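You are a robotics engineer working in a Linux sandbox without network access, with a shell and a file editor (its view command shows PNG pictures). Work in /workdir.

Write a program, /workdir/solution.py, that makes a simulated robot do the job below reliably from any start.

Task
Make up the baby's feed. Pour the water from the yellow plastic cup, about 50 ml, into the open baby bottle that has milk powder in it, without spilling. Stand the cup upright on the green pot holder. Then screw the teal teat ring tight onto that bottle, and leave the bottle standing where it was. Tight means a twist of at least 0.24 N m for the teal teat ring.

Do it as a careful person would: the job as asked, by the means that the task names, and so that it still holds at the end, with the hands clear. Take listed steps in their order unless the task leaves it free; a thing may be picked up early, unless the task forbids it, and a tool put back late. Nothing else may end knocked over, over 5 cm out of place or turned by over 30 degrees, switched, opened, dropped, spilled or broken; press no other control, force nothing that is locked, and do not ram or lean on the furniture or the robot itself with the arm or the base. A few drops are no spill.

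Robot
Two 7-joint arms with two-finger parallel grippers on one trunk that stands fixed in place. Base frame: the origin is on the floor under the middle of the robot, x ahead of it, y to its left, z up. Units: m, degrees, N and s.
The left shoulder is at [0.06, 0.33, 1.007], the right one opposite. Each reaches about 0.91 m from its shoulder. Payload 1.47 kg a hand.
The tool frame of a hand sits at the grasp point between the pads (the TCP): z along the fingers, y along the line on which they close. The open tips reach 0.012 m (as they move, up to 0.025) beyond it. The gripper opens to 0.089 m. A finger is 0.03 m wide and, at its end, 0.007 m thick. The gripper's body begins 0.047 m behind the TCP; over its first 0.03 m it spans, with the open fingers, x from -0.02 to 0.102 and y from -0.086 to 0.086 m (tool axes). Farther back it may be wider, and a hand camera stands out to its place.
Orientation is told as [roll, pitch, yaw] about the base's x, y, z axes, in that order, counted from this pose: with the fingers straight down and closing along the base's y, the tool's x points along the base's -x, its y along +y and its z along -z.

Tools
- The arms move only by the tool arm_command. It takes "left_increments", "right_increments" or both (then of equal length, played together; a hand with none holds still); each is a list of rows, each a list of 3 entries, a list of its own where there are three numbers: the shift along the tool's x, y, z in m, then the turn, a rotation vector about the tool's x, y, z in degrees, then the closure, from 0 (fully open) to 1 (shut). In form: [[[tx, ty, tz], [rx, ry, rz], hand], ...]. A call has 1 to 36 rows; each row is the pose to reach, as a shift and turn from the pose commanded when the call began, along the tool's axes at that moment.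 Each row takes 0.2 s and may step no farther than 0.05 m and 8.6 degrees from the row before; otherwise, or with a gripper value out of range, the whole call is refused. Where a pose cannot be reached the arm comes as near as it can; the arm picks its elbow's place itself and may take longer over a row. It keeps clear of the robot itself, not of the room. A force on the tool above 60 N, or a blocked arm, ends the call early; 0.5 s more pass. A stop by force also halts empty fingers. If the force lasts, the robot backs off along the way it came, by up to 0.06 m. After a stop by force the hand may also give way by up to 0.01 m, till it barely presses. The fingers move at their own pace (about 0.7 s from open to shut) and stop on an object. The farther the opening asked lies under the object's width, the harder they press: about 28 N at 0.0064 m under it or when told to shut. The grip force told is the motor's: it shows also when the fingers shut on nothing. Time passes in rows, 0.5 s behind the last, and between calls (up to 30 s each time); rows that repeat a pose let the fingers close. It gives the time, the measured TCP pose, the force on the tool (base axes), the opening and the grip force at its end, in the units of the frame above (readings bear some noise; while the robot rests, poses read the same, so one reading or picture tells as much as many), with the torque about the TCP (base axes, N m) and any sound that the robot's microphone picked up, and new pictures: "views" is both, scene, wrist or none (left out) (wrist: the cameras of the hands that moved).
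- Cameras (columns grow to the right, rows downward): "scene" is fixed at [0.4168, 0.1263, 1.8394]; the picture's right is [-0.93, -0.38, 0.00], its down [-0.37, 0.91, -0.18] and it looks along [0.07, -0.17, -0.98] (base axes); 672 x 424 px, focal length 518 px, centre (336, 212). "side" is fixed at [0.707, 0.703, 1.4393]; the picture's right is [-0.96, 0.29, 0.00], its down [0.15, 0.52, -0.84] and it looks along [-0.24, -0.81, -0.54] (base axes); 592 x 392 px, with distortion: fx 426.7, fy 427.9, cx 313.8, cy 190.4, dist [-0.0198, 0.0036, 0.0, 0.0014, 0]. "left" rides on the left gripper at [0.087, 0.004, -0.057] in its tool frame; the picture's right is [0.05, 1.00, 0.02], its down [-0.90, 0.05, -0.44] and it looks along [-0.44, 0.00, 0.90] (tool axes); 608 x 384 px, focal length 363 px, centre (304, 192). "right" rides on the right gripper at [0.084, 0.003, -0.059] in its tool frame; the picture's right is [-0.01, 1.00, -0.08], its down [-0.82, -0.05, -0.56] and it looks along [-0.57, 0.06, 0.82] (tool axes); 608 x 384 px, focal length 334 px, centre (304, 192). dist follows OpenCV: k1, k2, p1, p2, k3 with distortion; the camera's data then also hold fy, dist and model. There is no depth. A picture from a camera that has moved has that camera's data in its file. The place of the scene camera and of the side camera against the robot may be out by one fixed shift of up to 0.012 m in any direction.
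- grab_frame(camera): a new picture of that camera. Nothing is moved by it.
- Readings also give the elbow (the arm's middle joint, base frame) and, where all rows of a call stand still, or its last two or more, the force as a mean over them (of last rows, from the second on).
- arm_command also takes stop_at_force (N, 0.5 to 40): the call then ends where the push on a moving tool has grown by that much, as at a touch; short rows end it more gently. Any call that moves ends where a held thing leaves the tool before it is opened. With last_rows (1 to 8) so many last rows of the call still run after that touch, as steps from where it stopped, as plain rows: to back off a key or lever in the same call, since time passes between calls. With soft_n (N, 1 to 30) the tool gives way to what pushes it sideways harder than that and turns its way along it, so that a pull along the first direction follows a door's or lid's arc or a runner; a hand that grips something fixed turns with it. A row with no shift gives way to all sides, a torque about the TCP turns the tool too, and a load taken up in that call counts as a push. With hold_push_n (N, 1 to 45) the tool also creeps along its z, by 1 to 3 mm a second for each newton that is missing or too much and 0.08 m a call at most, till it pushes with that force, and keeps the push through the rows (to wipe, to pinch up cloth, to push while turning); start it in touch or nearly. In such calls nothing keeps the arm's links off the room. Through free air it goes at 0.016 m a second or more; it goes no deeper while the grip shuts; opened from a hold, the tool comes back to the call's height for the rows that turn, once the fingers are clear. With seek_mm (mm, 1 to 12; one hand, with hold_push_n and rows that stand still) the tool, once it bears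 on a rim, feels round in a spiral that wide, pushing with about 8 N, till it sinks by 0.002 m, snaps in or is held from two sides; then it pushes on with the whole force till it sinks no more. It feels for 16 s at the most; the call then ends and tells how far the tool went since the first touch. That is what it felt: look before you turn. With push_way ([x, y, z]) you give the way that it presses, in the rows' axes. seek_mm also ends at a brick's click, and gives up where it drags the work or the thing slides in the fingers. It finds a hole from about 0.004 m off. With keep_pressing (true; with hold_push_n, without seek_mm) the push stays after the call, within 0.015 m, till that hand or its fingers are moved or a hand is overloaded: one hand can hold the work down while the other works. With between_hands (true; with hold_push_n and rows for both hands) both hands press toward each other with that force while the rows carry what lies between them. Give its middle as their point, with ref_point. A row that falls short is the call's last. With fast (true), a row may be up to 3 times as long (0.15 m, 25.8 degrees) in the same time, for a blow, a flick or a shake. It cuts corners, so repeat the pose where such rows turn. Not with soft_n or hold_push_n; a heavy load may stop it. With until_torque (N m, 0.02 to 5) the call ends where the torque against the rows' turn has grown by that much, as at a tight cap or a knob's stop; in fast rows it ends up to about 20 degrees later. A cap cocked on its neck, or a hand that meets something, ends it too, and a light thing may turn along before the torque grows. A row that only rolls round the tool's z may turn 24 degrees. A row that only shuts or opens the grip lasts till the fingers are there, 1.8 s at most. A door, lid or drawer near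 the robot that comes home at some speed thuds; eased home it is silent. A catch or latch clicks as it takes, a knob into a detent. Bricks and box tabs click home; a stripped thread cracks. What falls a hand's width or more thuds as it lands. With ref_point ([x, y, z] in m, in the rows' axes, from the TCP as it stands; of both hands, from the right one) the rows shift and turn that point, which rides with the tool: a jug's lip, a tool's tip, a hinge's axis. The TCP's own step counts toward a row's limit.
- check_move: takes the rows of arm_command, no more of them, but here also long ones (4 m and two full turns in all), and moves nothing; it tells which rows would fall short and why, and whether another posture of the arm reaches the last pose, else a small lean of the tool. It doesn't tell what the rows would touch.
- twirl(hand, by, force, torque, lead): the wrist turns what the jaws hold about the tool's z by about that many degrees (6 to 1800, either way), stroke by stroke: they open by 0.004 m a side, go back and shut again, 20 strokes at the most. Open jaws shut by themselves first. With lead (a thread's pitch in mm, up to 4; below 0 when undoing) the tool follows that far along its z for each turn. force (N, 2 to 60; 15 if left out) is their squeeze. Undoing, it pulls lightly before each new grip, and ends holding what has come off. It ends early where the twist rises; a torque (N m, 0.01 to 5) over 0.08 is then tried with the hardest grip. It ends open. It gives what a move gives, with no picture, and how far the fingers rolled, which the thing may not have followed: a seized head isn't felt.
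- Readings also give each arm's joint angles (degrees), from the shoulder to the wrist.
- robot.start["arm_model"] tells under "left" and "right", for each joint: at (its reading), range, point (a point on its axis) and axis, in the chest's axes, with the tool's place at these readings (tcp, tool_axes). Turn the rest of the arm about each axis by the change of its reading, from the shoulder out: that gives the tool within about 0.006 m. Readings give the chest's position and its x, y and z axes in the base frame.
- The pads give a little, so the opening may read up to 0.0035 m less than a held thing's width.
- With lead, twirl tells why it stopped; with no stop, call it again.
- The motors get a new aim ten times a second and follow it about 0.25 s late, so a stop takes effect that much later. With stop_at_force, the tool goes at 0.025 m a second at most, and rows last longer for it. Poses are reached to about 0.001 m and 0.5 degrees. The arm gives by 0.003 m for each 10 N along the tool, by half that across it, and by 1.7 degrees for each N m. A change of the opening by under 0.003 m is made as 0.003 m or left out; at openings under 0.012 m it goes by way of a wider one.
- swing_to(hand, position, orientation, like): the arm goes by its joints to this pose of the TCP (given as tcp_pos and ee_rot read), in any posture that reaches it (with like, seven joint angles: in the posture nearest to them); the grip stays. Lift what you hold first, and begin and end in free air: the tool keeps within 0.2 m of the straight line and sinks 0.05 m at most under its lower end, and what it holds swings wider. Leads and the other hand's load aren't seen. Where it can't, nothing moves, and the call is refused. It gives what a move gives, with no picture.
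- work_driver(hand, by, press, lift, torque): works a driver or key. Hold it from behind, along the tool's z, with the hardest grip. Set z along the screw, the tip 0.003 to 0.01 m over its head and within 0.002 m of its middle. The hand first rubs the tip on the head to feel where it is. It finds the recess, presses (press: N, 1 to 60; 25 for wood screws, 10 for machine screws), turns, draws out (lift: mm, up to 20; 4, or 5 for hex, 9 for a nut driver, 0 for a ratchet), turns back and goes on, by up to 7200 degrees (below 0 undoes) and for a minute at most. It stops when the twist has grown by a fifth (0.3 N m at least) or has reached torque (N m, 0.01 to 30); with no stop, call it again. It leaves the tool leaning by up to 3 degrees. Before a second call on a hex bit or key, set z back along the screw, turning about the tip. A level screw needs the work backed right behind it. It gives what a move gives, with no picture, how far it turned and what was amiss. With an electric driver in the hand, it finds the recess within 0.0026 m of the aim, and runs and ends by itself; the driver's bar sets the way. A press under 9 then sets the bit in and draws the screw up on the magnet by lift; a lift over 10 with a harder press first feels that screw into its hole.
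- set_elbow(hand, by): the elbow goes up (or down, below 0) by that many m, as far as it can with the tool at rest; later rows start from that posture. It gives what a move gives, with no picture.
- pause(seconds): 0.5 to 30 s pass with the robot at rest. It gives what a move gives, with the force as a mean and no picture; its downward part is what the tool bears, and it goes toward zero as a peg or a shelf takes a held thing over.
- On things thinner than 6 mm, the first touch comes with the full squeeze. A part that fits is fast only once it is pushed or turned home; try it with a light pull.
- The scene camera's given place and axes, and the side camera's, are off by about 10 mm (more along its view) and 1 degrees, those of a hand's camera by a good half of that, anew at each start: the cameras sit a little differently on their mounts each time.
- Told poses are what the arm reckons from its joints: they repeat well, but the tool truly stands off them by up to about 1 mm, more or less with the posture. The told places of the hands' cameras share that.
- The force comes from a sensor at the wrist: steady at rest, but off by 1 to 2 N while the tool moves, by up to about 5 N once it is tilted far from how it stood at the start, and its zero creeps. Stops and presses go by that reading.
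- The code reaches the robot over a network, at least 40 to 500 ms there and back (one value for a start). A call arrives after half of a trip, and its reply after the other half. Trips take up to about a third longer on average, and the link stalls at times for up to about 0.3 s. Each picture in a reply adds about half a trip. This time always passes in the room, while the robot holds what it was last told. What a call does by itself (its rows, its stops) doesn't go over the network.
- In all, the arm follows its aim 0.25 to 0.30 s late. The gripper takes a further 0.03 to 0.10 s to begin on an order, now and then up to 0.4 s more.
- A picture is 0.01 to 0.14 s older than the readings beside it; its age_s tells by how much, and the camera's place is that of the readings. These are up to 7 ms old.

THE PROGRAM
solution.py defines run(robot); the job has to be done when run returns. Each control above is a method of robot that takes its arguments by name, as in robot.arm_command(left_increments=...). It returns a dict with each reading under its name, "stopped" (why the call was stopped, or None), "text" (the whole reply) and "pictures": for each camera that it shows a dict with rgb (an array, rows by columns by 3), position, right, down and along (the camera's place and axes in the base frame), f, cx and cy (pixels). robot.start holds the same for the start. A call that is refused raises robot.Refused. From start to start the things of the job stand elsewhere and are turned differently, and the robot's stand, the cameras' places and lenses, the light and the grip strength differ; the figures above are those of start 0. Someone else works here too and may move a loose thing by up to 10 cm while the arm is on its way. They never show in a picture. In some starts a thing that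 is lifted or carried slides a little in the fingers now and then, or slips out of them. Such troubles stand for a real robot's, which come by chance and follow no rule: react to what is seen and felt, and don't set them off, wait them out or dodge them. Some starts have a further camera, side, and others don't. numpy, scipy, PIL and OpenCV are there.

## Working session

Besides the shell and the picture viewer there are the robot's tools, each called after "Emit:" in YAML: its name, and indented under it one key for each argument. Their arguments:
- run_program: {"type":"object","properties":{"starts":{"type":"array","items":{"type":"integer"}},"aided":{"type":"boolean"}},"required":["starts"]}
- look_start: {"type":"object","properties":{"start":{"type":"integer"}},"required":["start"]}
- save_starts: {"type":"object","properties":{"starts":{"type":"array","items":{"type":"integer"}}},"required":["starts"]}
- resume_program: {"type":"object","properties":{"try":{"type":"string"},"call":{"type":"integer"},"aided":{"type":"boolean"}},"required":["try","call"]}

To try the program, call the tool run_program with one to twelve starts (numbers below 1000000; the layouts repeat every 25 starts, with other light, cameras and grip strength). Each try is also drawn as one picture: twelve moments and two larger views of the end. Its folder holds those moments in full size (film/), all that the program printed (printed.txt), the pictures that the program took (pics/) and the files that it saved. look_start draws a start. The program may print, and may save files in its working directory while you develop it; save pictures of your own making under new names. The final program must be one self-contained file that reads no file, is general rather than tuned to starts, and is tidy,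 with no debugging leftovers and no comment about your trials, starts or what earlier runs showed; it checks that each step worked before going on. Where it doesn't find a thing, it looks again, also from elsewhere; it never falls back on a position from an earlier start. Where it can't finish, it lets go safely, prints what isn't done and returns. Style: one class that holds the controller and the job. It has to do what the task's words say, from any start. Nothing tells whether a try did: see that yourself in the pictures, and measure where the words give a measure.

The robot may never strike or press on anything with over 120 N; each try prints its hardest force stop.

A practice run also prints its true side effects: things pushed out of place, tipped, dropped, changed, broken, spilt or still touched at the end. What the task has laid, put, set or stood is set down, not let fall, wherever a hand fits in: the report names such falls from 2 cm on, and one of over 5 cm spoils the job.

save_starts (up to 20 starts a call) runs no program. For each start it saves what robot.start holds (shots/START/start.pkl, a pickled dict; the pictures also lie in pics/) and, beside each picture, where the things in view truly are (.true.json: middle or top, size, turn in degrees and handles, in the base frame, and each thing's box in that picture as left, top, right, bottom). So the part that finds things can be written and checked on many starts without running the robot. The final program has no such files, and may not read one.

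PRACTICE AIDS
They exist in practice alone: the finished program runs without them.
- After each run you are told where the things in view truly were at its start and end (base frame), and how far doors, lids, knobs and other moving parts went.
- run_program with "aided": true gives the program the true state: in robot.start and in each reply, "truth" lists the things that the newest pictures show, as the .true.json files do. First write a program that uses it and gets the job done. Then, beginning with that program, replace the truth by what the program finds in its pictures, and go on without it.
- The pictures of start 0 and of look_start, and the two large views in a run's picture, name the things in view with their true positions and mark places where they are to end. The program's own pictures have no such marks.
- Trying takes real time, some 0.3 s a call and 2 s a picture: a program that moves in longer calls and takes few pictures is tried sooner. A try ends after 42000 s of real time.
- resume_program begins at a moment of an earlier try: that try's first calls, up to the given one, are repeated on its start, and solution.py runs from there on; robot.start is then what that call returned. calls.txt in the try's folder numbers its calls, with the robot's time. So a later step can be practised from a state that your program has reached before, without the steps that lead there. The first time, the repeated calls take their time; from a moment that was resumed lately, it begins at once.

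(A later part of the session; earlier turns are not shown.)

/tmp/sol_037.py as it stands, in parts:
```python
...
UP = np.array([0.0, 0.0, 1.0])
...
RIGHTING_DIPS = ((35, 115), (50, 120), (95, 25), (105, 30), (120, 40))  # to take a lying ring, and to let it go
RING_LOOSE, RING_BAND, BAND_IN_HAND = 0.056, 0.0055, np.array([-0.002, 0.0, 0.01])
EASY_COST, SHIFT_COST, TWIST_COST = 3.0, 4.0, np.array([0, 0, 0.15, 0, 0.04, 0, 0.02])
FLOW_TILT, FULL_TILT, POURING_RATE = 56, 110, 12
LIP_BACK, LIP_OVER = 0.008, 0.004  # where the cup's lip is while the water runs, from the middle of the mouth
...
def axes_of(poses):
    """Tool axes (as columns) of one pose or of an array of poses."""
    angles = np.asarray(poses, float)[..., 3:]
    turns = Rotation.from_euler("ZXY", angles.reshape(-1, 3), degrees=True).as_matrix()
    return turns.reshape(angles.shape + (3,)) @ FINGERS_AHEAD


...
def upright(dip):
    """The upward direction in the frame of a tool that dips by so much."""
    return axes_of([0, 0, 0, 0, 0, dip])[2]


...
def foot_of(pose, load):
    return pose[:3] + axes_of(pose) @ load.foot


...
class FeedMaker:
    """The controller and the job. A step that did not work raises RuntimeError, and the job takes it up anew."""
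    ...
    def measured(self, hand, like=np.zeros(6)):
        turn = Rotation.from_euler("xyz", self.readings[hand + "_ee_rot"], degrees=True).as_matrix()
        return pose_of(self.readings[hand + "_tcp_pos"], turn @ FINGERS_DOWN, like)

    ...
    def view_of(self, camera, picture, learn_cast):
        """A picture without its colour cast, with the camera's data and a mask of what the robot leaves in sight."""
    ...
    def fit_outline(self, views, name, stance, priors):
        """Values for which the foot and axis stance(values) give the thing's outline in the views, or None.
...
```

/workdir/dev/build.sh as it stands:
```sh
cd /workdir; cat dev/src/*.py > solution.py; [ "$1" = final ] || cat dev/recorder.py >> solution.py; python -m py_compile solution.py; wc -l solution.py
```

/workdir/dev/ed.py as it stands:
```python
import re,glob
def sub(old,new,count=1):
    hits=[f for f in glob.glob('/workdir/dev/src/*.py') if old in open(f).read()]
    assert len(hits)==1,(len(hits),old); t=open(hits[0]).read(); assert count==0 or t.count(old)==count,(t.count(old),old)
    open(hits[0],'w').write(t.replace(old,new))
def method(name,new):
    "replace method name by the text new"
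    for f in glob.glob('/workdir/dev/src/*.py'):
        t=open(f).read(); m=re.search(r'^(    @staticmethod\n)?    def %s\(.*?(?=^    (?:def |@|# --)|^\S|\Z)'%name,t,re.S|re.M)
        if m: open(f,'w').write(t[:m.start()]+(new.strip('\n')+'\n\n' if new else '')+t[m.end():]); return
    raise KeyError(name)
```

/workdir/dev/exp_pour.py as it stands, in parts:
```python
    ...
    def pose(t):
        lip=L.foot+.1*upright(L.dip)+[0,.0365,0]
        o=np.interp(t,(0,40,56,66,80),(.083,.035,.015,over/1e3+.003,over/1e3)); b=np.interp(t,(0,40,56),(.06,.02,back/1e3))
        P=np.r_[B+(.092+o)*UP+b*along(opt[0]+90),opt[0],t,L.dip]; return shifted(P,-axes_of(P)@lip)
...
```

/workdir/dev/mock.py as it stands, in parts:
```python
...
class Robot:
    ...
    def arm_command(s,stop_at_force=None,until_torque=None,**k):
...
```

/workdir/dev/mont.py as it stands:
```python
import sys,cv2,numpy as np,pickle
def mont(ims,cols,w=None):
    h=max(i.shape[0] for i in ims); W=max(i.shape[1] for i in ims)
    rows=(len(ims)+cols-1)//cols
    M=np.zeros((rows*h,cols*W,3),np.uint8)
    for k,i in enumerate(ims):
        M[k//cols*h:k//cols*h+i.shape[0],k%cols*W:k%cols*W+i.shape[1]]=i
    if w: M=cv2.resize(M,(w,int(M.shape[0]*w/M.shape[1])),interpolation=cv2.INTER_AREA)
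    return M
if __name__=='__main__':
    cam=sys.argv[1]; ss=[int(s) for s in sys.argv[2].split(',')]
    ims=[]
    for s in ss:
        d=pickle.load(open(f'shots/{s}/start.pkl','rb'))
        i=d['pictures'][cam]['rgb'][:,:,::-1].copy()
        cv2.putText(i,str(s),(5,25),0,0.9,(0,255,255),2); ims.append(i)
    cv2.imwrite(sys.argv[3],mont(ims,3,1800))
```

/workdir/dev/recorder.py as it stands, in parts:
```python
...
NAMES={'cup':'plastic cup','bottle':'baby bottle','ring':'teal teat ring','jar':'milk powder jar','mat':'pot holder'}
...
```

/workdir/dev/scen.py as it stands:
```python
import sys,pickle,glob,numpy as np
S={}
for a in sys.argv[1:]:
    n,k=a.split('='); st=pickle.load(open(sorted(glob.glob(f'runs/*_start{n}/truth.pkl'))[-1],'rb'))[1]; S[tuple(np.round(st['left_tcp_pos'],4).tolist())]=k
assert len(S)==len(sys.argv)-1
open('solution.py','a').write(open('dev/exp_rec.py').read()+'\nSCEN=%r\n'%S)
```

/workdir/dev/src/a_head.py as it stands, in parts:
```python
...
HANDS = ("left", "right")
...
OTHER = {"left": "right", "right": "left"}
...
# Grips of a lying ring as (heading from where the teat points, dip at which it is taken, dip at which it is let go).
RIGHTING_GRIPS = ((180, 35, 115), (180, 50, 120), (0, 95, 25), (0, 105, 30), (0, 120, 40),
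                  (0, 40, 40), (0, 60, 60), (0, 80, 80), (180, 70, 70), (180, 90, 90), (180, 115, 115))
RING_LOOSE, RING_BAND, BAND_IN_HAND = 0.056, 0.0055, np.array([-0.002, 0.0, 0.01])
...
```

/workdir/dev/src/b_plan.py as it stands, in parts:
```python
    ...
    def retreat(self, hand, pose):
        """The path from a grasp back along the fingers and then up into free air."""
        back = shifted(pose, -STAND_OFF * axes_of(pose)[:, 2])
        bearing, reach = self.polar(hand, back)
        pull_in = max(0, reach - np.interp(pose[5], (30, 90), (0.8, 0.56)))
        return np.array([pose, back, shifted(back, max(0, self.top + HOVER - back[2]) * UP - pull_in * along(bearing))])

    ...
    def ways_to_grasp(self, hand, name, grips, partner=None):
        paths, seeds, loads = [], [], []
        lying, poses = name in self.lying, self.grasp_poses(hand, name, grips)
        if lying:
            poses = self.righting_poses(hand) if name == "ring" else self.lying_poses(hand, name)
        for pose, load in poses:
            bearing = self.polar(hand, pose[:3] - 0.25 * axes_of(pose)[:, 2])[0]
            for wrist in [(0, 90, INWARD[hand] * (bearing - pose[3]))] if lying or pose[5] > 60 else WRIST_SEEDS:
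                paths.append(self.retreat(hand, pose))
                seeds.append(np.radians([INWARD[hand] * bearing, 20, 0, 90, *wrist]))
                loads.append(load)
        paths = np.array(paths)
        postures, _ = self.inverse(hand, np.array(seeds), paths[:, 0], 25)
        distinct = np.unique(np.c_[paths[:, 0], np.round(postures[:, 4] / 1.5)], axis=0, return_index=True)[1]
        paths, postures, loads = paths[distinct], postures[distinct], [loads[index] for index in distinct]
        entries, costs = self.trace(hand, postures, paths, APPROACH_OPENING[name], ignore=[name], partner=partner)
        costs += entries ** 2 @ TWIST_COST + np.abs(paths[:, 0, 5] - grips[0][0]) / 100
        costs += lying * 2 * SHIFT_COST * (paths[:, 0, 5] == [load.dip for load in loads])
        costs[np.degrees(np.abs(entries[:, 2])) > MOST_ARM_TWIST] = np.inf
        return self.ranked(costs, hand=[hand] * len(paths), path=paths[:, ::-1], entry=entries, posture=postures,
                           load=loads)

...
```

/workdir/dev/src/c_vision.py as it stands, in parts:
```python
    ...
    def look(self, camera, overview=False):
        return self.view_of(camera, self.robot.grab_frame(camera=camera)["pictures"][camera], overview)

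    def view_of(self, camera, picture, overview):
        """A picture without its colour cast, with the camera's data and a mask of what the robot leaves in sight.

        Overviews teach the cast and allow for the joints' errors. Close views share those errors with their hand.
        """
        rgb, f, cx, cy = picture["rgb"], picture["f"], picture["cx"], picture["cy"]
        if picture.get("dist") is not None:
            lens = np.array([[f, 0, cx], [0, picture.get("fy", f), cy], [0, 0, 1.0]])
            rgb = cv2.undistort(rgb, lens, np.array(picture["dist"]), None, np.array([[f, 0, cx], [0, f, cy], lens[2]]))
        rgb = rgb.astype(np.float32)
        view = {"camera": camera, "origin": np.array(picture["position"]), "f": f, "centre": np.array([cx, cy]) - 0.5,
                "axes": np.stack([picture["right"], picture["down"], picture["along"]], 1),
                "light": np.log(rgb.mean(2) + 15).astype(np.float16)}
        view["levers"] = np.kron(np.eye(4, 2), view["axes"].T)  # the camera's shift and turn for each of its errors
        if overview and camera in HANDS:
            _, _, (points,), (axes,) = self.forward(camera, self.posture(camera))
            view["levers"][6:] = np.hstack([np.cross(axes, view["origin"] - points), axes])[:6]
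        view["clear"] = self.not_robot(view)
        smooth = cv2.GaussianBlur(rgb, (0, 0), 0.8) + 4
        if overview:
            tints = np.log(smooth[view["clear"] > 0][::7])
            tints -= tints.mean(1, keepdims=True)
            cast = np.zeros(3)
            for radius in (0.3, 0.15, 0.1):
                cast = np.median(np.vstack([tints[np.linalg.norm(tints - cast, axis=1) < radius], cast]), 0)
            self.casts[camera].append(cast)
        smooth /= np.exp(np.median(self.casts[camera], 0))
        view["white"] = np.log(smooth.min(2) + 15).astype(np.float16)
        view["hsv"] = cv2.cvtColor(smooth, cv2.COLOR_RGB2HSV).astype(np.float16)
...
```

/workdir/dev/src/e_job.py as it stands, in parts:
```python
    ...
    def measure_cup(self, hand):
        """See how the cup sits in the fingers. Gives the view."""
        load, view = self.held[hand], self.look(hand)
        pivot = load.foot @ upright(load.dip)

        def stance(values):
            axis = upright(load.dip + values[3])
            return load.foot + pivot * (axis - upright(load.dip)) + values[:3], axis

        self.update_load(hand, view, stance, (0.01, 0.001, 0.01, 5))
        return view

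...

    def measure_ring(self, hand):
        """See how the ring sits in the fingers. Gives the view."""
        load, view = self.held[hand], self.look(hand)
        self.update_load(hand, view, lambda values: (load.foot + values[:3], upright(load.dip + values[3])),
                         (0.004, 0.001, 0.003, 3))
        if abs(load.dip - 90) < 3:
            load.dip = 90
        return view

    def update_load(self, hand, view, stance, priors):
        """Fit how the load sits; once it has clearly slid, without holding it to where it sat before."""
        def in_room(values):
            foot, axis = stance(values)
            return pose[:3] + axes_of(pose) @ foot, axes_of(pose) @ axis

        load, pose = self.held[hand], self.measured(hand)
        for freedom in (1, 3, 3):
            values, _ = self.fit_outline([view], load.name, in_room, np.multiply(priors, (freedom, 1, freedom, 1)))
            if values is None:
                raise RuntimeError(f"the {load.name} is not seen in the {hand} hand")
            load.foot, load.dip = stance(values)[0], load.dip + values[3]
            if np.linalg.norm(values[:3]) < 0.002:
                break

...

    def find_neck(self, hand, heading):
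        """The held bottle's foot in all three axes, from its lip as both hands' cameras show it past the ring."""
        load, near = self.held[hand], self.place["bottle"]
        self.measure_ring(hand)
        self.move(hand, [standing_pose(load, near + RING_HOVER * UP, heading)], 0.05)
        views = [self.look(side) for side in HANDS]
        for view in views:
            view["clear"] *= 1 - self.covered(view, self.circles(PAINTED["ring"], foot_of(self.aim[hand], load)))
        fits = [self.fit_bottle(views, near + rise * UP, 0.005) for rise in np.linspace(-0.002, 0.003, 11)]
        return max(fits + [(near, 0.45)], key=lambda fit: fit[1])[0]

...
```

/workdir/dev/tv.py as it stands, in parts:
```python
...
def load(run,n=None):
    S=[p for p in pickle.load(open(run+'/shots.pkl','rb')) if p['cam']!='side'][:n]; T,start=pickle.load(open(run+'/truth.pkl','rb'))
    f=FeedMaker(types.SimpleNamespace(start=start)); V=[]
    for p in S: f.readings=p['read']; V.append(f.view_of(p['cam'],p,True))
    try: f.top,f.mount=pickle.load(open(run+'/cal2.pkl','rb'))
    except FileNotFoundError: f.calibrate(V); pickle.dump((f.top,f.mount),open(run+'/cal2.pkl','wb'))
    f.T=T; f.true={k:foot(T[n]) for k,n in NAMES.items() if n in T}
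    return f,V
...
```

View /workdir/dev/m1.png

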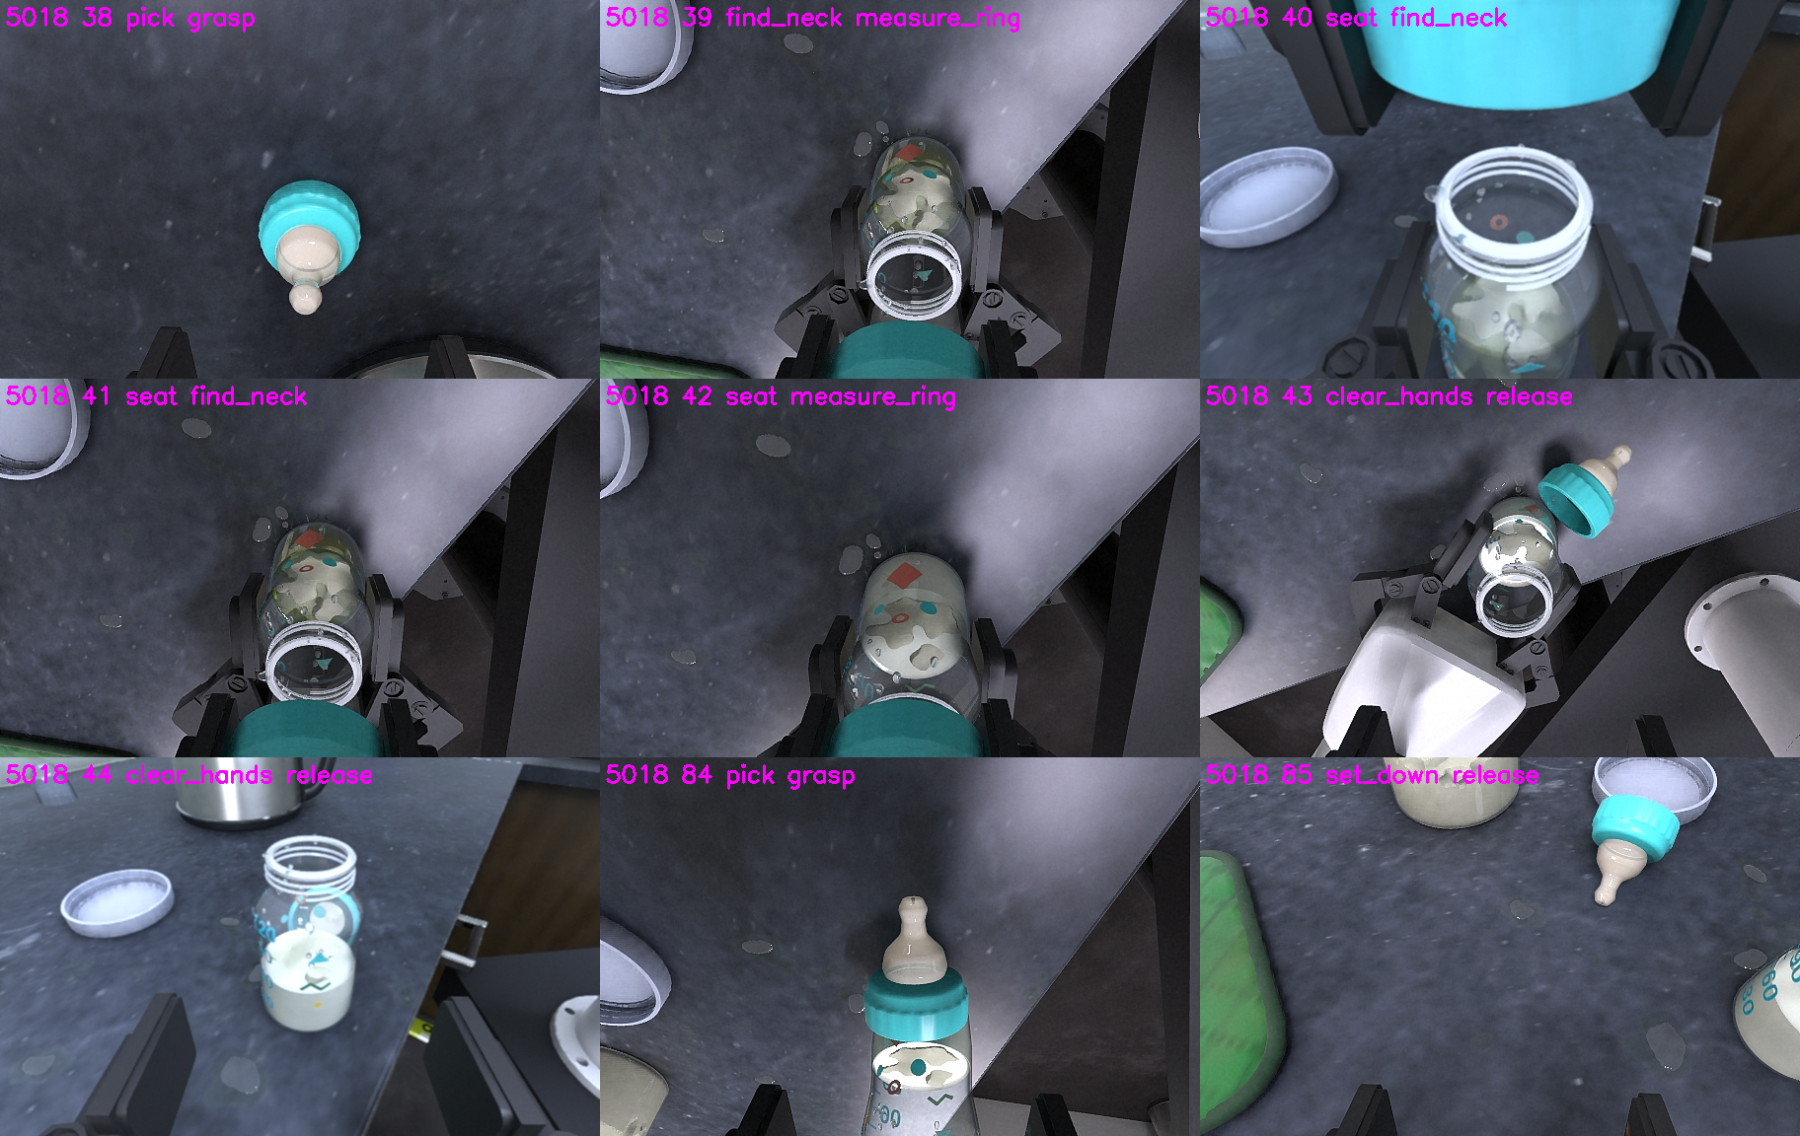

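```bash
cd /workdir; for r in 2013 2019 1044 2031; do echo == $r; grep -E "grasp call|touch_down|RIGHTED|LYING|WANTED|None" runs/040_start$r/log.txt | cut -c1-130; done; grep -B3 -A4 "touch_down" runs/040_start2023/raw.txt | cut -c1-170 | head -30; echo; grep -B2 -A2 "left the tool" runs/040_start5022/raw.txt | cut -c1-190
```

```text
== 2013
70 LYING {} 0
70 grasp call 41 pic 19 ring right 0.2 [23.  0. 90.] [  7  11   0 118   0  50 -14]
191 LYING {'ring': (array([ 116.3, -140.6]), array([-0.7, -1.3,  0.6]))} 116
191 grasp call 98 pic 41 ring right 2.9 [39.4  0.  35. ] [   0   -1    1  144  109   31 -136]
238   touch_down 0.9
246 RIGHTED tilt 0
246 grasp call 115 pic 44 ring right 0.2 [ 9.8  0.  90. ] [  9  14   0 113   0  51   0]
== 2019
70 LYING {} 0
70 grasp call 41 pic 19 ring right 0.3 [-3.1  0.  90. ] [ 11  -1   0 134   0  46  15]
202 LYING {'ring': (array([115.9, -56.9]), array([-0.4,  0.6,  0.3]))} 117
202 grasp call 100 pic 41 ring right 1.0 [-56.9   0.  105. ] [  4   3   2 126  15  58  54]
257   touch_down 1.4
268 RIGHTED tilt 0
268 grasp call 118 pic 44 ring right 0.3 [41.7  0.  90. ] [ 11   0   0 133   0  46 -29]
372 LYING {'ring': (array([ 114.9, -168.8]), array([-0.6,  0.3,  1. ]))} 116
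372 grasp call 175 pic 66 ring right 8.4 [11.2  0.  70. ] [ 10  -3   0 142   0  20   0]
420   touch_down 2.2
426   refit ring pic 68 None err None q0.00
491 LYING {'ring': (array([ 115.4, -165.8]), array([-0.7, -0.2,  0.6]))} 117
491 grasp call 230 pic 88 ring right 1.1 [14.2  0.  50. ] [ 29  -4 -18 158  -2 -14   0]
537   touch_down 0.1
549 RIGHTED tilt 0
== 1044
60 LYING {} 0
60 grasp call 41 pic 19 ring right 0.3 [-3.1  0.  90. ] [ 11  -1   0 134   0  46  15]
179 LYING {'ring': (array([115.1, -56.5]), array([-0.6,  0.2,  0.4]))} 117
179 grasp call 100 pic 41 ring right 2.7 [-56.5   0.  120. ] [ -1  11   5 117  26  68  46]
228   touch_down 1.5
236 RIGHTED tilt 0
236 grasp call 117 pic 44 ring right 0.2 [44.9  0.  90. ] [ 14   0   0 133   0  47 -29]
326 LYING {'ring': (array([ 115.9, -116.9]), array([ 0.5, -0.2, -0.4]))} 117
326 grasp call 174 pic 66 ring right 8.5 [ 63.1   0.  115. ] [ 24  25  -3  96 -15  77 -35]
371   touch_down 1.5
376   refit ring pic 68 None err None q0.00
435 LYING {'ring': (array([ 115.6, -109.7]), array([-0.3, -1. , -0.1]))} 117
435 grasp call 231 pic 88 ring right 1.1 [-109.7    0.    95. ] [ 12   3   0 127   5  46 119]
486   touch_down 1.1
496 RIGHTED tilt 0
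== 2031
65 LYING {} 0
65 grasp call 41 pic 19 ring left 0.3 [-67.6   0.   90. ] [  7  25   0  98   0  56 -60]
178 LYING {'ring': (array([115.8,  65.3]), array([-0.1,  0.4,  0.3]))} 117
178 grasp call 98 pic 41 ring right 8.8 [65.3  0.  40. ] [ 18  41  35  99  42  -2 -71]
221   touch_down 1.6
230 RIGHTED tilt 117
230 grasp call 114 pic 44 ring left 0.2 [-14.8   0.   90. ] [ 14  17   0 110   0  52   0]
238   refit ring pic 44 None err None q0.00
299 LYING {'ring': (array([116.1,  72.2]), array([-0.7,  0.6,  0.6]))} 117
299 grasp call 159 pic 64 ring left 0.5 [ 72.2   0.  105. ] [  6  16   3 110  16  56  72]
338   touch_down 0.4
348 RIGHTED tilt 0
111 218.9 arm_c r [0.5836, -0.1961, 0.9624] [0.1, -29.8, 119.9] [-0.4, -0.1, 0.2] [-0.02, -0.07, -0.03] 0.0445 28.4 [ 0 23  3 88 25 83 57] 
112 220.3 arm_c r [0.5827, -0.1956, 0.9115] [0.1, -29.9, 119.9] [-0.3, -0.3, 0.5] [0.0, -0.06, -0.02] 0.0445 28.2 [ 1 26  3 93 26 76 54] 
113 223.8 arm_c r [0.5835, -0.1959, 0.888] [0.1, -29.9, 119.9] [-0.2, 0.0, 1.1] [-0.04, -0.08, -0.01] 0.0445 28.0 [ 1 27  3 94 26 73 53] stopped in row 15 (right hand): t
#   touch_down 1.1
114 225.1 arm_c r [0.5835, -0.1959, 0.888] [0.1, -29.9, 119.9] [-0.3, -0.1, 0.6] [-0.03, -0.07, -0.01] 0.0699 0.1 [ 1 27  3 94 26 73 53] 
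115 227.1 arm_c r [0.6012, -0.2266, 0.9483] [0.1, -29.9, 119.9] [-0.1, -0.1, 0.5] [-0.02, -0.03, -0.01] 0.0699 0.1 [-1 27  2 84 24 84 54] 
117 229.1 arm_c r [0.6004, -0.2272, 1.0888] [0.1, -29.8, 119.9] [-0.4, -0.1, 0.5] [-0.03, -0.08, -0.03] 0.0699 0.2 [ -2  28   2  60  25 105  63] 
#   refit ring pic 43 None err None q0.00
--
169 326.0 arm_c r [0.4775, -0.2543, 0.9474] [-0.2, 70.0, -116.4] [0.3, -0.9, -1.0] [0.2, -0.06, 0.14] 0.0488 27.9 [ -14   -6   -3  147   82   69 -138] 
170 327.0 arm_c r [0.4779, -0.2541, 0.932] [-0.3, 70.0, -116.6] [0.7, -0.8, -1.1] [0.2, -0.04, 0.18] 0.0488 27.8 [ -14   -4   -3  147   83   69 -141] 
171 330.6 arm_c r [0.4781, -0.254, 0.909] [-0.2, 70.0, -116.4] [0.6, -0.9, -0.6] [0.22, -0.08, 0.17] 0.0488 27.9 [ -14    0   -4  147   85   68 -145] stopped in row 15 (r
#   touch_down 1.5
172 331.8 arm_c r [0.4781, -0.254, 0.909] [-0.2, 70.0, -116.4] [0.6, -0.7, -1.1] [0.23, -0.07, 0.17] 0.08 0.1 [ -14    0   -4  147   85   68 -145] 
173 334.0 arm_c r [0.4488, -0.313, 0.9332] [-0.2, 70.0, -116.4] [0.7, -0.6, -1.1] [0.23, -0.05, 0.18] 0.08 0.0 [ -20   -4  -10  147   73   76 -142] 
175 336.2 arm_c r [0.4484, -0.313, 1.0897] [-0.2, 69.8, -116.5] [0.6, -0.9, -1.3] [0.26, -0.09, 0.19] 0.08 0.0 [ -20  -23  -10  140   66   82 -116] 
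#   refit bottle pic 65 [-5.7 -8.7] err [-1.7  1.3] q0.00
--
187 365.1 arm_c r [0.5264, -0.153, 0.9628] [0.0, -29.9, 156.3] [-0.2, 0.0, 0.2] [-0.03, -0.05, -0.02] 0.0452 27.7 [16 25 -5 83 19 96 32] 
188 366.5 arm_c r [0.5263, -0.1529, 0.9124] [0.0, -29.9, 156.3] [-0.5, -0.3, 0.2] [0.01, -0.08, -0.05] 0.0452 27.7 [16 27 -5 88 19 89 30] 
189 370.2 arm_c r [0.5264, -0.1523, 0.8878] [0.0, -29.9, 156.2] [-0.4, -0.3, 0.9] [-0.03, -0.05, -0.03] 0.0452 27.8 [18 29 -7 90 20 86 29] stopped in row 16 (right hand):
#   touch_down 0.3
190 371.4 arm_c r [0.5264, -0.1523, 0.8878] [0.0, -29.9, 156.2] [-0.3, -0.1, 0.4] [-0.03, -0.06, -0.02] 0.0699 0.1 [18 29 -7 90 20 86 29] 
191 373.4 arm_c r [0.558, -0.1666, 0.9485] [0.0, -29.9, 156.2] [-0.3, -0.2, 0.5] [-0.02, -0.07, -0.04] 0.0699 0.1 [15 32 -7 74 19 98 30] 
193 375.4 arm_c r [0.5585, -0.1669, 1.0901] [0.0, -29.8, 156.2] [-0.3, -0.2, 0.3] [0.01, -0.06, -0.04] 0.0699 0.0 [ 11  39  -5  40  22 124  39] 
#   refit ring pic 68 None err None q0.00
--
452 838.0 arm_c r [0.4821, -0.1898, 0.9486] [-0.2, 70.0, -110.5] [1.2, -0.5, -1.0] [0.19, -0.01, 0.24] 0.0501 28.2 [ -16   -4    8  145   86   67 -138] 
453 839.1 arm_c r [0.4829, -0.1899, 0.9324] [-0.3, 70.0, -110.6] [1.0, -0.5, -0.9] [0.16, 0.0, 0.21] 0.0501 27.5 [ -16   -2    8  145   87   67 -140] 
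454 842.7 arm_c r [0.4831, -0.1902, 0.9083] [-0.2, 70.0, -110.5] [1.1, -0.7, -0.3] [0.15, 0.01, 0.22] 0.0501 28.0 [ -16    2    8  145   89   66 -145] stopped in row 15 (

#   grasp w45.1
50 109.3 arm_c r [0.5002, -0.2307, 0.907] [-0.2, 0.0, 139.0] [0.3, -0.1, -0.1] [0.02, 0.04, 0.0] 0.0451 28.4 [ 15   0  -3 126   0  52  53] 
51 112.9 arm_c r [0.4998, -0.2301, 0.942] [0.3, 9.2, 156.4] [0.4, -0.2, -0.1] [0.03, 0.05, 0.0] 0.0288 0.1 [ 16  -6  -1 130  -8  49  43] stopped in row 15 (right hand): the held thing left t
52 114.3 pause r [0.4998, -0.23, 0.9421] [0.2, 9.3, 156.3] [0.2, -0.1, 0.0] [0.01, 0.02, 0.0] 0.0288 0.1 [ 16  -6  -1 130  -8  49  43] 
# clear_hands call 52 pic 21
--
106 218.8 arm_c r [0.584, -0.3002, 0.8772] [-0.3, -29.8, -41.1] [0.1, -0.1, 0.4] [0.03, 0.04, 0.01] 0.0444 27.7 [ 15   8  -7 128 -45  30 -93] 
#   grasp w44.4
107 224.1 arm_c r [0.5515, -0.2653, 0.9029] [0.0, 10.0, -81.7] [0.2, -0.1, 0.4] [0.03, 0.05, -0.01] 0.0293 0.0 [   6    9   -3  116   12   55 -102] stopped in row 23 (right hand): the held t
108 225.4 pause r [0.5515, -0.2654, 0.903] [0.0, 9.9, -81.6] [0.3, -0.1, 0.3] [0.02, 0.04, -0.01] 0.0293 0.1 [   6    9   -3  116   12   55 -102] 
# clear_hands call 108 pic 43
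--
#   grasp w45.1
260 524.4 arm_c r [0.4998, -0.2304, 0.9084] [0.0, -0.1, -155.1] [0.3, -0.1, -0.2] [0.01, 0.03, 0.0] 0.0451 28.5 [ 10   0   2 126   0  53 -12] 
261 525.8 arm_c r [0.4999, -0.2301, 0.9475] [-0.2, 0.5, -155.1] [0.5, 0.1, 0.0] [0.0, 0.05, 0.0] 0.0293 0.0 [ 10  -2   2 123   0  58 -12] stopped in row 5 (right hand): the held thing left t
262 527.2 pause r [0.4999, -0.2302, 0.9475] [-0.2, 0.5, -155.1] [0.4, 0.0, -0.1] [0.01, 0.04, 0.0] 0.0293 0.0 [ 10  -2   2 123   0  58 -12] 
# clear_hands call 262 pic 93
```

```bash
cd /workdir && sed -n 110,116p runs/040_start2023/calls.txt; cat > solution.py <<'EOF'
def run(robot):
    def see():
        r=robot.grab_frame(camera='right')
        print([ (t['centre'],t['tilt'],t['foot_top_z']) for t in r['truth'] if t['name']=='teal teat ring'])
    see(); robot.grab_frame(camera='scene')
    r=robot.arm_command(right_increments=[[[0,0,0],[0,0,0],1-.07/.0887]],views='wrist')
    print([ (t['centre'],t['tilt'],t['foot_top_z']) for t in r['truth'] if t['name']=='teal teat ring'])
    for _ in range(5): see()
EOF
```

```text
110 214.9 s arm_command
111 218.9 s arm_command
112 220.3 s arm_command
113 223.8 s arm_command
114 225.1 s arm_command
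115 227.1 s arm_command
116 227.2 s grab_frame
```

Emit:
resume_program:
  try: "040_start2023"
  call: 113
  aided: true

```text
start 2023: the program ran to its end; ended at 226 s after 8 calls; force stops 0; side effects: none; picture: runs/041_start2023/film.png
truly, at the start (base frame, m): plastic cup middle [0.436, -0.04, 0.91], turned -99.0 degrees; baby bottle middle [0.484, -0.186, 0.906], turned 84.0 degrees; pot holder middle [0.54, 0.164, 0.865], turned 6.0 degrees; teal teat ring middle [0.588, -0.204, 0.887], turned -97.0 degrees
truly, at the end (base frame, m): plastic cup middle [0.436, -0.04, 0.91], turned -99.0 degrees; baby bottle middle [0.484, -0.186, 0.906], turned 84.0 degrees; pot holder middle [0.54, 0.164, 0.865], turned 6.0 degrees; teal teat ring middle [0.554, -0.127, 0.875], turned -82.0 degrees; jar lid middle [0.627, -0.096, 0.866], turned -74.0 degrees; measuring scoop middle [0.708, -0.018, 0.9], turned 157.0 degrees; milk powder jar middle [0.689, -0.008, 0.907], turned -112.0 degrees; kettle switch middle [0.708, -0.402, 1.048], turned to 0.0 degrees (shut 0.0, open 12.0); electric kettle middle [0.788, -0.404, 0.956], turned 178.0 degrees; kettle lid middle [0.815, -0.406, 1.044], turned to -0.0 degrees (shut 0.0, open 80.0); baby bottle hood middle [0.959, -0.244, 0.884], turned -91.0 degrees
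truly, parts that move: kettle switch turns from 0 (shut) to 12 (open) degrees: 0 at the start, 0 to 0 on the way, 0 at the end; kettle lid turns from 0 (shut) to 80 (open) degrees: -0 at the start, -0 to -0 on the way, -0 at the end
[([0.573, -0.176, 0.896], 46, [0.858, 0.934])]
[([0.553, -0.128, 0.875], 117, [0.839, 0.911])]
[([0.553, -0.127, 0.875], 117, [0.839, 0.912])]
[([0.554, -0.127, 0.875], 117, [0.838, 0.912])]
[([0.554, -0.127, 0.875], 117, [0.838, 0.912])]
[([0.554, -0.127, 0.875], 117, [0.838, 0.912])]
[([0.554, -0.127, 0.875], 117, [0.838, 0.912])]
```

```bash
cd /workdir && cat > dev/t13.py <<'EOF'
"ring in hand: own camera against both cameras, at find_neck"
import sys; sys.path.insert(0,'dev')
from tv import *
import os
if not os.path.exists('dev/neck.pkl'):
    D=[]
    for run in [r[:-10] for r in sorted(glob.glob('runs/*/shots.pkl'))]:
        if run[5:8] not in('026','027','028','029','034','035','039','040'): continue
        S=pickle.load(open(run+'/shots.pkl','rb')); I=[i for i,p in enumerate(S) if p['tag'][-1]=='find_neck' and p['cam']=='left']
        if not I: continue
        f,V=load(run,19); T,start=pickle.load(open(run+'/truth.pkl','rb'))
        for i in I: D.append((run[5:].replace('start',''),start,f.top,f.mount,f.casts,S[i-1:i+4]))
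    pickle.dump(D,open('dev/neck.pkl','wb'))
EOF
export OMP_NUM_THREADS=1; (python dev/t13.py > /tmp/t13.txt 2>&1 &) ; echo started
```

```text
started
```

Emit:
resume_program:
  try: "040_start5018"
  call: 243
  aided: true

```text
start 5018: the program ran to its end; ended at 476 s after 8 calls; force stops 0; side effects: bottle was pushed out of place; picture: runs/042_start5018/film.png
truly, at the start (base frame, m): plastic cup middle [0.487, -0.319, 0.892], turned 70.0 degrees; baby bottle middle [0.711, -0.562, 0.888], turned 79.0 degrees; pot holder middle [0.608, -0.127, 0.847], turned -109.0 degrees; kettle lid middle [0.384, -0.689, 1.026], turned to -0.0 degrees (shut 0.0, open 80.0); kettle switch middle [0.277, -0.694, 1.03], turned to 0.0 degrees (shut 0.0, open 12.0); teal teat ring middle [0.321, -0.524, 0.869], turned -141.0 degrees; electric kettle middle [0.357, -0.69, 0.938], turned -177.0 degrees; jar lid middle [0.478, -0.46, 0.849], turned -174.0 degrees; milk powder jar middle [0.587, -0.377, 0.889], turned 180.0 degrees; measuring scoop middle [0.584, -0.398, 0.882], turned 89.0 degrees
truly, at the end (base frame, m): plastic cup middle [0.609, -0.124, 0.902], turned 35.0 degrees; baby bottle middle [0.34, -0.348, 0.888], turned 78.0 degrees; pot holder middle [0.608, -0.127, 0.847], turned -109.0 degrees; teal teat ring middle [0.471, -0.362, 0.857], turned 59.0 degrees; milk powder jar middle [0.587, -0.377, 0.889], turned 180.0 degrees; measuring scoop middle [0.584, -0.398, 0.882], turned 89.0 degrees; jar lid middle [0.478, -0.46, 0.849], turned -174.0 degrees; electric kettle middle [0.357, -0.69, 0.938], turned -177.0 degrees; right middle cupboard door middle [0.322, -0.304, 0.448], turned to 0.0 degrees (shut 0.0, open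 92.0)
truly, parts that move: kettle lid turns from 0 (shut) to 80 (open) degrees: -0 at the start, -0 to -0 on the way, -0 at the end; kettle switch turns from 0 (shut) to 12 (open) degrees: 0 at the start, 0 to 0 on the way, 0 at the end; right middle cupboard door turns from 0 (shut) to 92 (open) degrees: 0 at the start, 0 to 0 on the way, 0 at the end
[([0.45, -0.281, 0.878], 42, [0.838, 0.919])]
[([0.462, -0.324, 0.857], 117, [0.823, 0.891])]
[([0.467, -0.329, 0.857], 117, [0.818, 0.897])]
[([0.471, -0.336, 0.857], 117, [0.818, 0.897])]
[([0.473, -0.343, 0.857], 117, [0.824, 0.89])]
[([0.474, -0.35, 0.857], 117, [0.817, 0.898])]
[([0.472, -0.358, 0.857], 117, [0.818, 0.897])]
```

```bash
cd /workdir; cp /tmp/sol_037.py solution.py; cat > /tmp/e.py <<'EOF'
import sys; sys.path.insert(0,'dev')
from ed import *
sub('''RIGHTING_GRIPS = ((180, 35, 115), (180, 50, 120), (0, 95, 25), (0, 105, 30), (0, 120, 40),
''','''RIGHTING_GRIPS = ((180, 30, 122), (180, 43, 133), (0, 113, 25), (0, 125, 30), (0, 138, 45), (0, 98, 24),
''')
sub('np.array([-0.002, 0.0, 0.01])','np.array([-0.006, 0.0, 0.01])')
sub('''        costs += lying * 2 * SHIFT_COST * (paths[:, 0, 5] == [load.dip for load in loads])
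''','''        costs += lying * np.interp(np.abs(paths[:, 0, 5] - [load.dip for load in loads]), *TIPPING_COST)
''')
sub('''FLOW_TILT, FULL_TILT''','''TIPPING_COST = (0, 74, 84), (8, 5, 0)  # by the degrees through which a grip tips a lying thing toward upright
FLOW_TILT, FULL_TILT''')
EOF
python /tmp/e.py; cat /tmp/t13.txt; cat >> dev/t13.py <<'EOF'
D=pickle.load(open('dev/neck.pkl','rb')); R=[]
for run,start,top,mount,casts,S in D:
    f=FeedMaker(types.SimpleNamespace(start=start)); f.top,f.mount,f.casts=top,mount,casts
    h=S[0]['cam']; f.readings=S[1]['read']; pose=f.measured(h)
    V={p['cam']:f.view_of(p['cam'],p,False) for p in S[1:3]}; VO={}
    for p in S[1:3]:
        c=[list(x) for x in f.casts.values()]; VO[p['cam']]=dict(V[p['cam']],levers=f.view_of(p['cam'],p,True)['levers']); f.casts=dict(zip(f.casts,c))
    T={t['name']:t for p in S[:3] for t in p['truth'] or []}
    if NAMES['ring'] not in T: continue
    t=T[NAMES['ring']]; true=np.array(t['centre'])-.027*UP; nominal=pose[:3]-.0228*UP; out=[]
    def fit(views):
        f.held={h:SimpleNamespace(name='ring',foot=np.array([0,0,.0228]),dip=90)}; load=f.held[h]
        for freedom in (1,3,3):
            st=lambda v:(pose[:3]+axes_of(pose)@(load.foot+v[:3]),axes_of(pose)@upright(load.dip+v[3]))
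            v,_=f.fit_outline(views,'ring',st,np.array((.004*freedom,.001,.003*freedom,3)))
            if v is None: return np.full(4,np.nan)
            load.foot=load.foot+v[:3]; load.dip+=v[3]
            if np.linalg.norm(v[:3])<.002: break
        return np.r_[(foot_of(pose,load)-true)@axes_of(pose)*1e3,load.dip-90]
    a,b,c=fit([V[h]]),fit(list(V.values())),fit(list(VO.values())); R.append([a,b,c])
    print(run,h[0],'tilt',t['tilt'],'slid',(true-nominal)@axes_of(pose)*1e3,'own',a,'both',b,'bothJ',c)
print(np.nanmean(R,0),np.nanstd(R,0))
EOF
python dev/t13.py
```

```text
029_1018 r tilt 0 slid [0.1 0.6 0.8] own [ 0.4 -0.6 -0.2 -0.7] both [ 1.4 -0.2 -1.   1. ] bothJ [ 0.7 -0.  -0.4  1.6]
029_1028 l tilt 0 slid [1.  0.5 1. ] own [-1.6 -0.2 -0.3 -1. ] both [-0.4  0.9 -1.7 -1. ] bothJ [-0.4 -0.6 -1.5 -0.4]
029_1029 r tilt 0 slid [ 0.3 -0.4  0.8] own [-0.7  0.1 -0.  -0.9] both [ 0.8  0.4 -0.6  2. ] bothJ [ 2.  -0.3 -1.2  1.8]
029_1031 l tilt 0 slid [ 0.8 -0.8  1.1] own [-0.3  0.5  0.1 -0.8] both [ 0.9  0.2 -0.6  1.1] bothJ [ 0.8  0.3 -0.7  1.4]
029_1035 r tilt 0 slid [0.5 0.  0.2] own [-0.5  0.4  0.4 -0.9] both [-0.1 -0.3  0.1 -0.2] bothJ [ 0.3  0.  -0.4  1.1]
029_1044 r tilt 0 slid [ 0.9 -0.3  0.8] own [-0.3  0.2 -0.  -1. ] both [ 1.2  0.6 -1.2  2.2] bothJ [ 0.7  0.6 -0.8  1. ]
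029_1045 r tilt 0 slid [-1.3 -0.5  0.8] own [ 0.3  0.4 -0.1 -0.7] both [ 0.8 -0.2 -0.6  0. ] bothJ [-0.1  0.2 -0.5  0.8]
034_2002 r tilt 0 slid [ 0.4 -0.6  1.1] own [-1.1  0.1 -0.  -1.2] both [ 0.1  0.2 -0.8  1.4] bothJ [ 0.3  0.  -0.8  1. ]
034_2022 r tilt 0 slid [ 1.2 -0.2  0.1] own [-1.8 -0.1  0.8 -0.9] both [-0.6  0.5 -0.5 -0.4] bothJ [-0.6  0.5  0.1  0.4]
034_2026 r tilt 0 slid [0.3 0.1 1.7] own [ 0.4 -0.3 -1.1 -0.5] both [ 0.6  0.2 -1.2  0.3] bothJ [ 0.4  0.1 -0.5  0.2]
034_2040 r tilt 0 slid [ 1.  -0.1  0.7] own [-0.6 -0.1 -0.4 -0.6] both [-0.6 -0.1 -0.3 -0.2] bothJ [-0.6 -0.3 -0.5 -0. ]
034_3007 r tilt 0 slid [ 2.  -0.2  0.9] own [-0.7  0.4 -1.1  0. ] both [-0.7  0.1 -0.8  0.5] bothJ [-0.6 -0.3 -1.3  0.5]
035_2002 r tilt 0 slid [ 0.2 -0.6  0.7] own [-0.   0.1 -0.6 -0.2] both [ 0.3  0.7 -0.3  1.7] bothJ [0.2 0.5 0.  1. ]
035_2022 r tilt 0 slid [ 1.2 -0.5  0.4] own [-1.4  0.3  1.1 -1. ] both [-0.4  1.1 -0.2 -1.1] bothJ [ 0.1  0.4 -0.3 -0.3]
039_5018 r tilt 0 slid [ 2.  -0.5 -0.7] own [-0.8  0.3  1.2 -0.4] both [-0.9  0.1  1.6  0.3] bothJ [-0.9 -0.1  2.3 -0.8]
039_5022 l tilt 0 slid [1.3 0.4 0.3] own [-1.8 -0.3  0.8 -1.4] both [-1.2 -1.  -0.1 -1.4] bothJ [-0.4  0.7  0.1  0.6]
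040_5018 r tilt 1 slid [ 0.4 -0.6 -9. ] own [-3.2  0.7  4.8  2.6] both [-0.3  0.5  1.1 -0.1] bothJ [-0.6  0.7  1.3 -0. ]
040_5018 r tilt 0 slid [ 1.5 -0.8  0.2] own [ 0.2  0.5  0.7 -0.3] both [-0.7 -0.1  1.4 -1. ] bothJ [-1.   0.1  1.6 -0.6]
[[-0.8  0.1  0.3 -0.5]
 [ 0.   0.2 -0.3  0.3]
 [ 0.   0.1 -0.2  0.5]] [[0.9 0.3 1.3 0.8]
 [0.8 0.5 0.9 1.1]
 [0.7 0.4 1.  0.7]]
```

```bash
cd /workdir && cat > /tmp/e.py <<'EOF'
import sys; sys.path.insert(0,'dev')
from ed import *
sub('''        Overviews teach the cast and allow for the joints' errors. Close views share those errors with their hand.
''','''        Overviews allow for the joints' errors, which other views share with their hand. A survey teaches the cast.
''')
sub('''        if overview:
            tints''','''        if overview and not self.held:
            tints''')
method('measure_ring','''
    def measure_ring(self, hand):
        """See how the ring sits in the fingers, from this hand and from the one at the bottle. Gives the views."""
        load, views = self.held[hand], [self.look(side, overview=True) for side in (hand, OTHER[hand])]
        self.update_load(hand, views, lambda values: (load.foot + values[:3], upright(load.dip + values[3])),
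                         (0.004, 0.001, 0.003, 3))
        if abs(load.dip - 90) < 3:
            load.dip = 90
        return views
''')
sub('self.update_load(hand, view, stance, (0.01','self.update_load(hand, [view], stance, (0.01')
sub('def update_load(self, hand, view, stance, priors):','def update_load(self, hand, views, stance, priors):')
sub('''            values, _ = self.fit_outline([view], load.name, in_room, np.multiply(priors, (freedom, 1, freedom, 1)))
            if values is None:
''','''            loosened = np.multiply(priors, (freedom, 1, freedom, 1))
            values, _ = self.fit_outline(views, load.name, in_room, loosened)
            if values is None:
                values, _ = self.fit_outline(views[:1], load.name, in_room, loosened)
            if values is None:
''')
sub('''        views = [self.look(side) for side in HANDS]
        for view in views:
            view["clear"]''','''        views = self.measure_ring(hand)
        for view in views:
            view["clear"]''')
EOF
python /tmp/e.py; export OMP_NUM_THREADS=1; timeout 570 python dev/mock4.py
```

```text
2003 0.58 room0.05 r 98,  0/6.7       -       r 90,  0/9.0 r 90,  0/9.0       -       r113,  0/1.2 5s
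2002 0.46 room0.05 l115,  0/10.4 r 90,  0/8.6 r115,  0/9.8 r113,  0/3.8 r113,  0/1.1 r113,  0/3.0 12s
2004 0.50 room0.06 r113,  0/1.8 r113,  0/3.2 r 90,  0/9.9 r 90,  0/9.7 l115,  0/10.2 r113,  0/2.1 11s
2005 0.58 room0.08 r 98,  0/5.8 r113,  0/2.3 r113,  0/4.6 r 90,  0/8.2 r125,  0/3.5 r113,  0/1.0 6s
2018 0.33 room0.07 r113,  0/3.0 r 98,  0/7.6 r113,  0/3.2 r 98,  0/7.5 r113,  0/5.3 r113,  0/4.6 4s
2021 0.54 room0.10 r 98,  0/5.9 r113,  0/2.6 r113,  0/5.4 r 90,  0/8.3 r113,  0/1.1 r 80,  0/8.7 6s
2007 0.52 room0.05 r 98,  0/7.7 r115,  0/8.7 r 90,  0/10.5 r 80,  0/11.1 r113,  0/1.5 r 98,  0/8.5 11s
2022 0.45 room0.12 r113,  0/1.5 l113,  0/1.8 l125,  0/1.3 l125,  0/1.3 r113,  0/1.4 r113,  0/0.6 5s
2024 0.52 room0.07 l 98,  0/6.0 l113,  0/0.6 l 98,  0/6.7 l 90,  0/8.6 l 98,  0/7.2 l113,  0/1.1 4s
2023 0.57 room0.12 r 98,  0/5.8 r113,  0/1.1 r113,  0/0.7 r125,  0/2.1 r113,  0/1.6 r 90,  0/8.4 9s
2008 0.49 room0.05 r113,  0/1.1 r113,  0/1.5       -       r 90,  0/8.3 r 90,  0/8.3       -       7s
2010 0.56 room0.07 r 40,  0/9.9 r 98,  0/7.3 r113,  0/4.2 r125,  0/4.2 r113,  0/1.1 r113,  0/1.1 7s
2013 0.51 room0.08 r 98,  0/5.6 r113,  0/0.6 r 98,  0/6.5 r113,  0/1.0 r113,  0/1.0 r113,  0/0.8 5s
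2019 0.48 room0.11 r113,  0/2.7 r113,  0/0.6 r113,  0/0.7 r125,  0/1.3 r113,  0/1.6 r 90,  0/8.3 8s
2020 0.55 room0.05 r 98,  0/5.9 r113,  0/4.4 r115,  0/12.2 r 90,  0/8.8 l115,  0/10.7       -       10s
2026 0.48 room0.07 r 80,  0/11.8 r125,  0/1.3 r113,  0/5.0 r 70,  0/10.7 r115,  0/8.5 r 90,  0/8.6 11s
2031 0.55 room0.10 l 98,  0/5.7 l113,  0/0.7 l 98,  0/6.2 l 90,  0/8.3 l113,  0/1.8 l113,  0/1.3 4s
2042 0.53 room0.06 r 98,  0/6.9 r115,  0/9.5 r 90,  0/8.3 r 90,  0/10.0 r113,  0/3.1 r113,  0/1.2 9s
2040 0.54 room0.08 l 40,  0/8.9 l 90,  0/8.3 r 98,  0/6.0 r125,  0/1.4 r113,  0/1.1 r113,  0/0.8 12s
2049 0.47 room0.06 l113,  0/1.4 l115,  0/10.0 l 90,  0/8.3 l115,  0/8.8 l113,  0/3.0 l113,  0/1.1 13s
115 120
```

```bash
cd /workdir && cat > /tmp/e.py <<'EOF'
import sys; sys.path.insert(0,'dev')
from ed import *
sub('np.interp(pose[5], (30, 90), (0.8, 0.56))','np.interp(pose[5], (30, 90, 125), (0.8, 0.56, 0.44))')
EOF
python /tmp/e.py; export OMP_NUM_THREADS=1; timeout 570 python dev/mock4.py;  sh dev/build.sh; python dev/scen.py 5022=2,3 2023=0,1 2013=1,4 2019=4,0 1044=2,5 2031=3,2; awk 'length>120' dev/src/*.py
```

```text
2003 0.58 room0.05 r 98,  0/6.7       -       r 90,  0/9.0 r 90,  0/9.0       -       r113,  0/1.2 6s
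2002 0.46 room0.05 l115,  0/10.4 r 90,  0/8.6 r115,  0/9.8 r113,  0/3.8 r113,  0/1.1 r113,  0/3.0 14s
2004 0.50 room0.06 r113,  0/1.5 r113,  0/3.2 r 90,  0/9.9 r 90,  0/9.7 r115,  0/10.1 r113,  0/2.1 11s
2005 0.58 room0.08 r 98,  0/5.8 r113,  0/1.6 r113,  0/4.5 r 90,  0/8.3 r125,  0/3.5 r113,  0/1.0 6s
2018 0.33 room0.07 r113,  0/3.0 r 98,  0/7.6 r113,  0/3.2 r 98,  0/7.5 r113,  0/5.3 r113,  0/4.6 4s
2007 0.52 room0.05 r113,  0/2.7 r115,  0/8.8 r 90,  0/10.5 r 80,  0/11.1 r113,  0/1.5 r 98,  0/8.5 11s
2021 0.54 room0.10 r113,  0/1.2 r125,  0/2.2 r113,  0/5.4 r 90,  0/8.3 r113,  0/1.2 r 80,  0/8.8 7s
2022 0.45 room0.12 r113,  0/1.5 l113,  0/1.7 l125,  0/1.3 l125,  0/1.3 r113,  0/1.4 r113,  0/0.6 5s
2024 0.52 room0.07 l113,  0/1.2 l113,  0/0.6 l 98,  0/6.7 l 90,  0/8.6 l 98,  0/7.2 l113,  0/1.1 5s
2023 0.57 room0.12 r 98,  0/5.8 r113,  0/0.6 r113,  0/0.7 r125,  0/2.0 r113,  0/1.6 r 90,  0/8.4 9s
2010 0.56 room0.07 r113,  0/4.1 r 98,  0/7.2 r113,  0/4.2 r 30,  0/4.1 r113,  0/1.1 r113,  0/1.1 5s
2008 0.49 room0.05 r113,  0/0.9 r113,  0/1.5       -       r 90,  0/8.3 r 90,  0/8.3       -       8s
2013 0.51 room0.08 r113,  0/0.7 r113,  0/0.6 r 98,  0/6.5 r113,  0/1.0 r113,  0/1.0 r113,  0/0.8 5s
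2019 0.48 room0.11 r113,  0/2.7 r113,  0/0.6 r113,  0/0.7 r125,  0/1.3 r113,  0/1.6 r 90,  0/8.3 8s
2020 0.55 room0.05 r113,  0/1.1 r113,  0/4.4 r115,  0/12.2 r 90,  0/8.8 r115,  0/10.3       -       10s
2026 0.48 room0.07 r 80,  0/11.8 r125,  0/1.3 r113,  0/5.0 r 70,  0/10.7 r115,  0/8.5 r 90,  0/8.6 11s
2031 0.55 room0.10 l113,  0/0.9 l113,  0/0.7 l 98,  0/6.2 l 90,  0/8.3 l113,  0/1.8 l113,  0/1.1 4s
2042 0.53 room0.06 r113,  0/1.9 r115,  0/9.5 r 90,  0/8.3 r115,  0/8.8 r113,  0/3.1 r113,  0/1.2 8s
2040 0.54 room0.08 l 40,  0/8.9 l 90,  0/8.3 r 98,  0/6.0 r125,  0/1.4 r113,  0/1.1 r113,  0/0.8 12s
2049 0.47 room0.06 l113,  0/1.4 l115,  0/10.0 l 90,  0/8.3 l115,  0/8.6 l113,  0/3.1 l113,  0/1.1 12s
115 120
1678 solution.py
```

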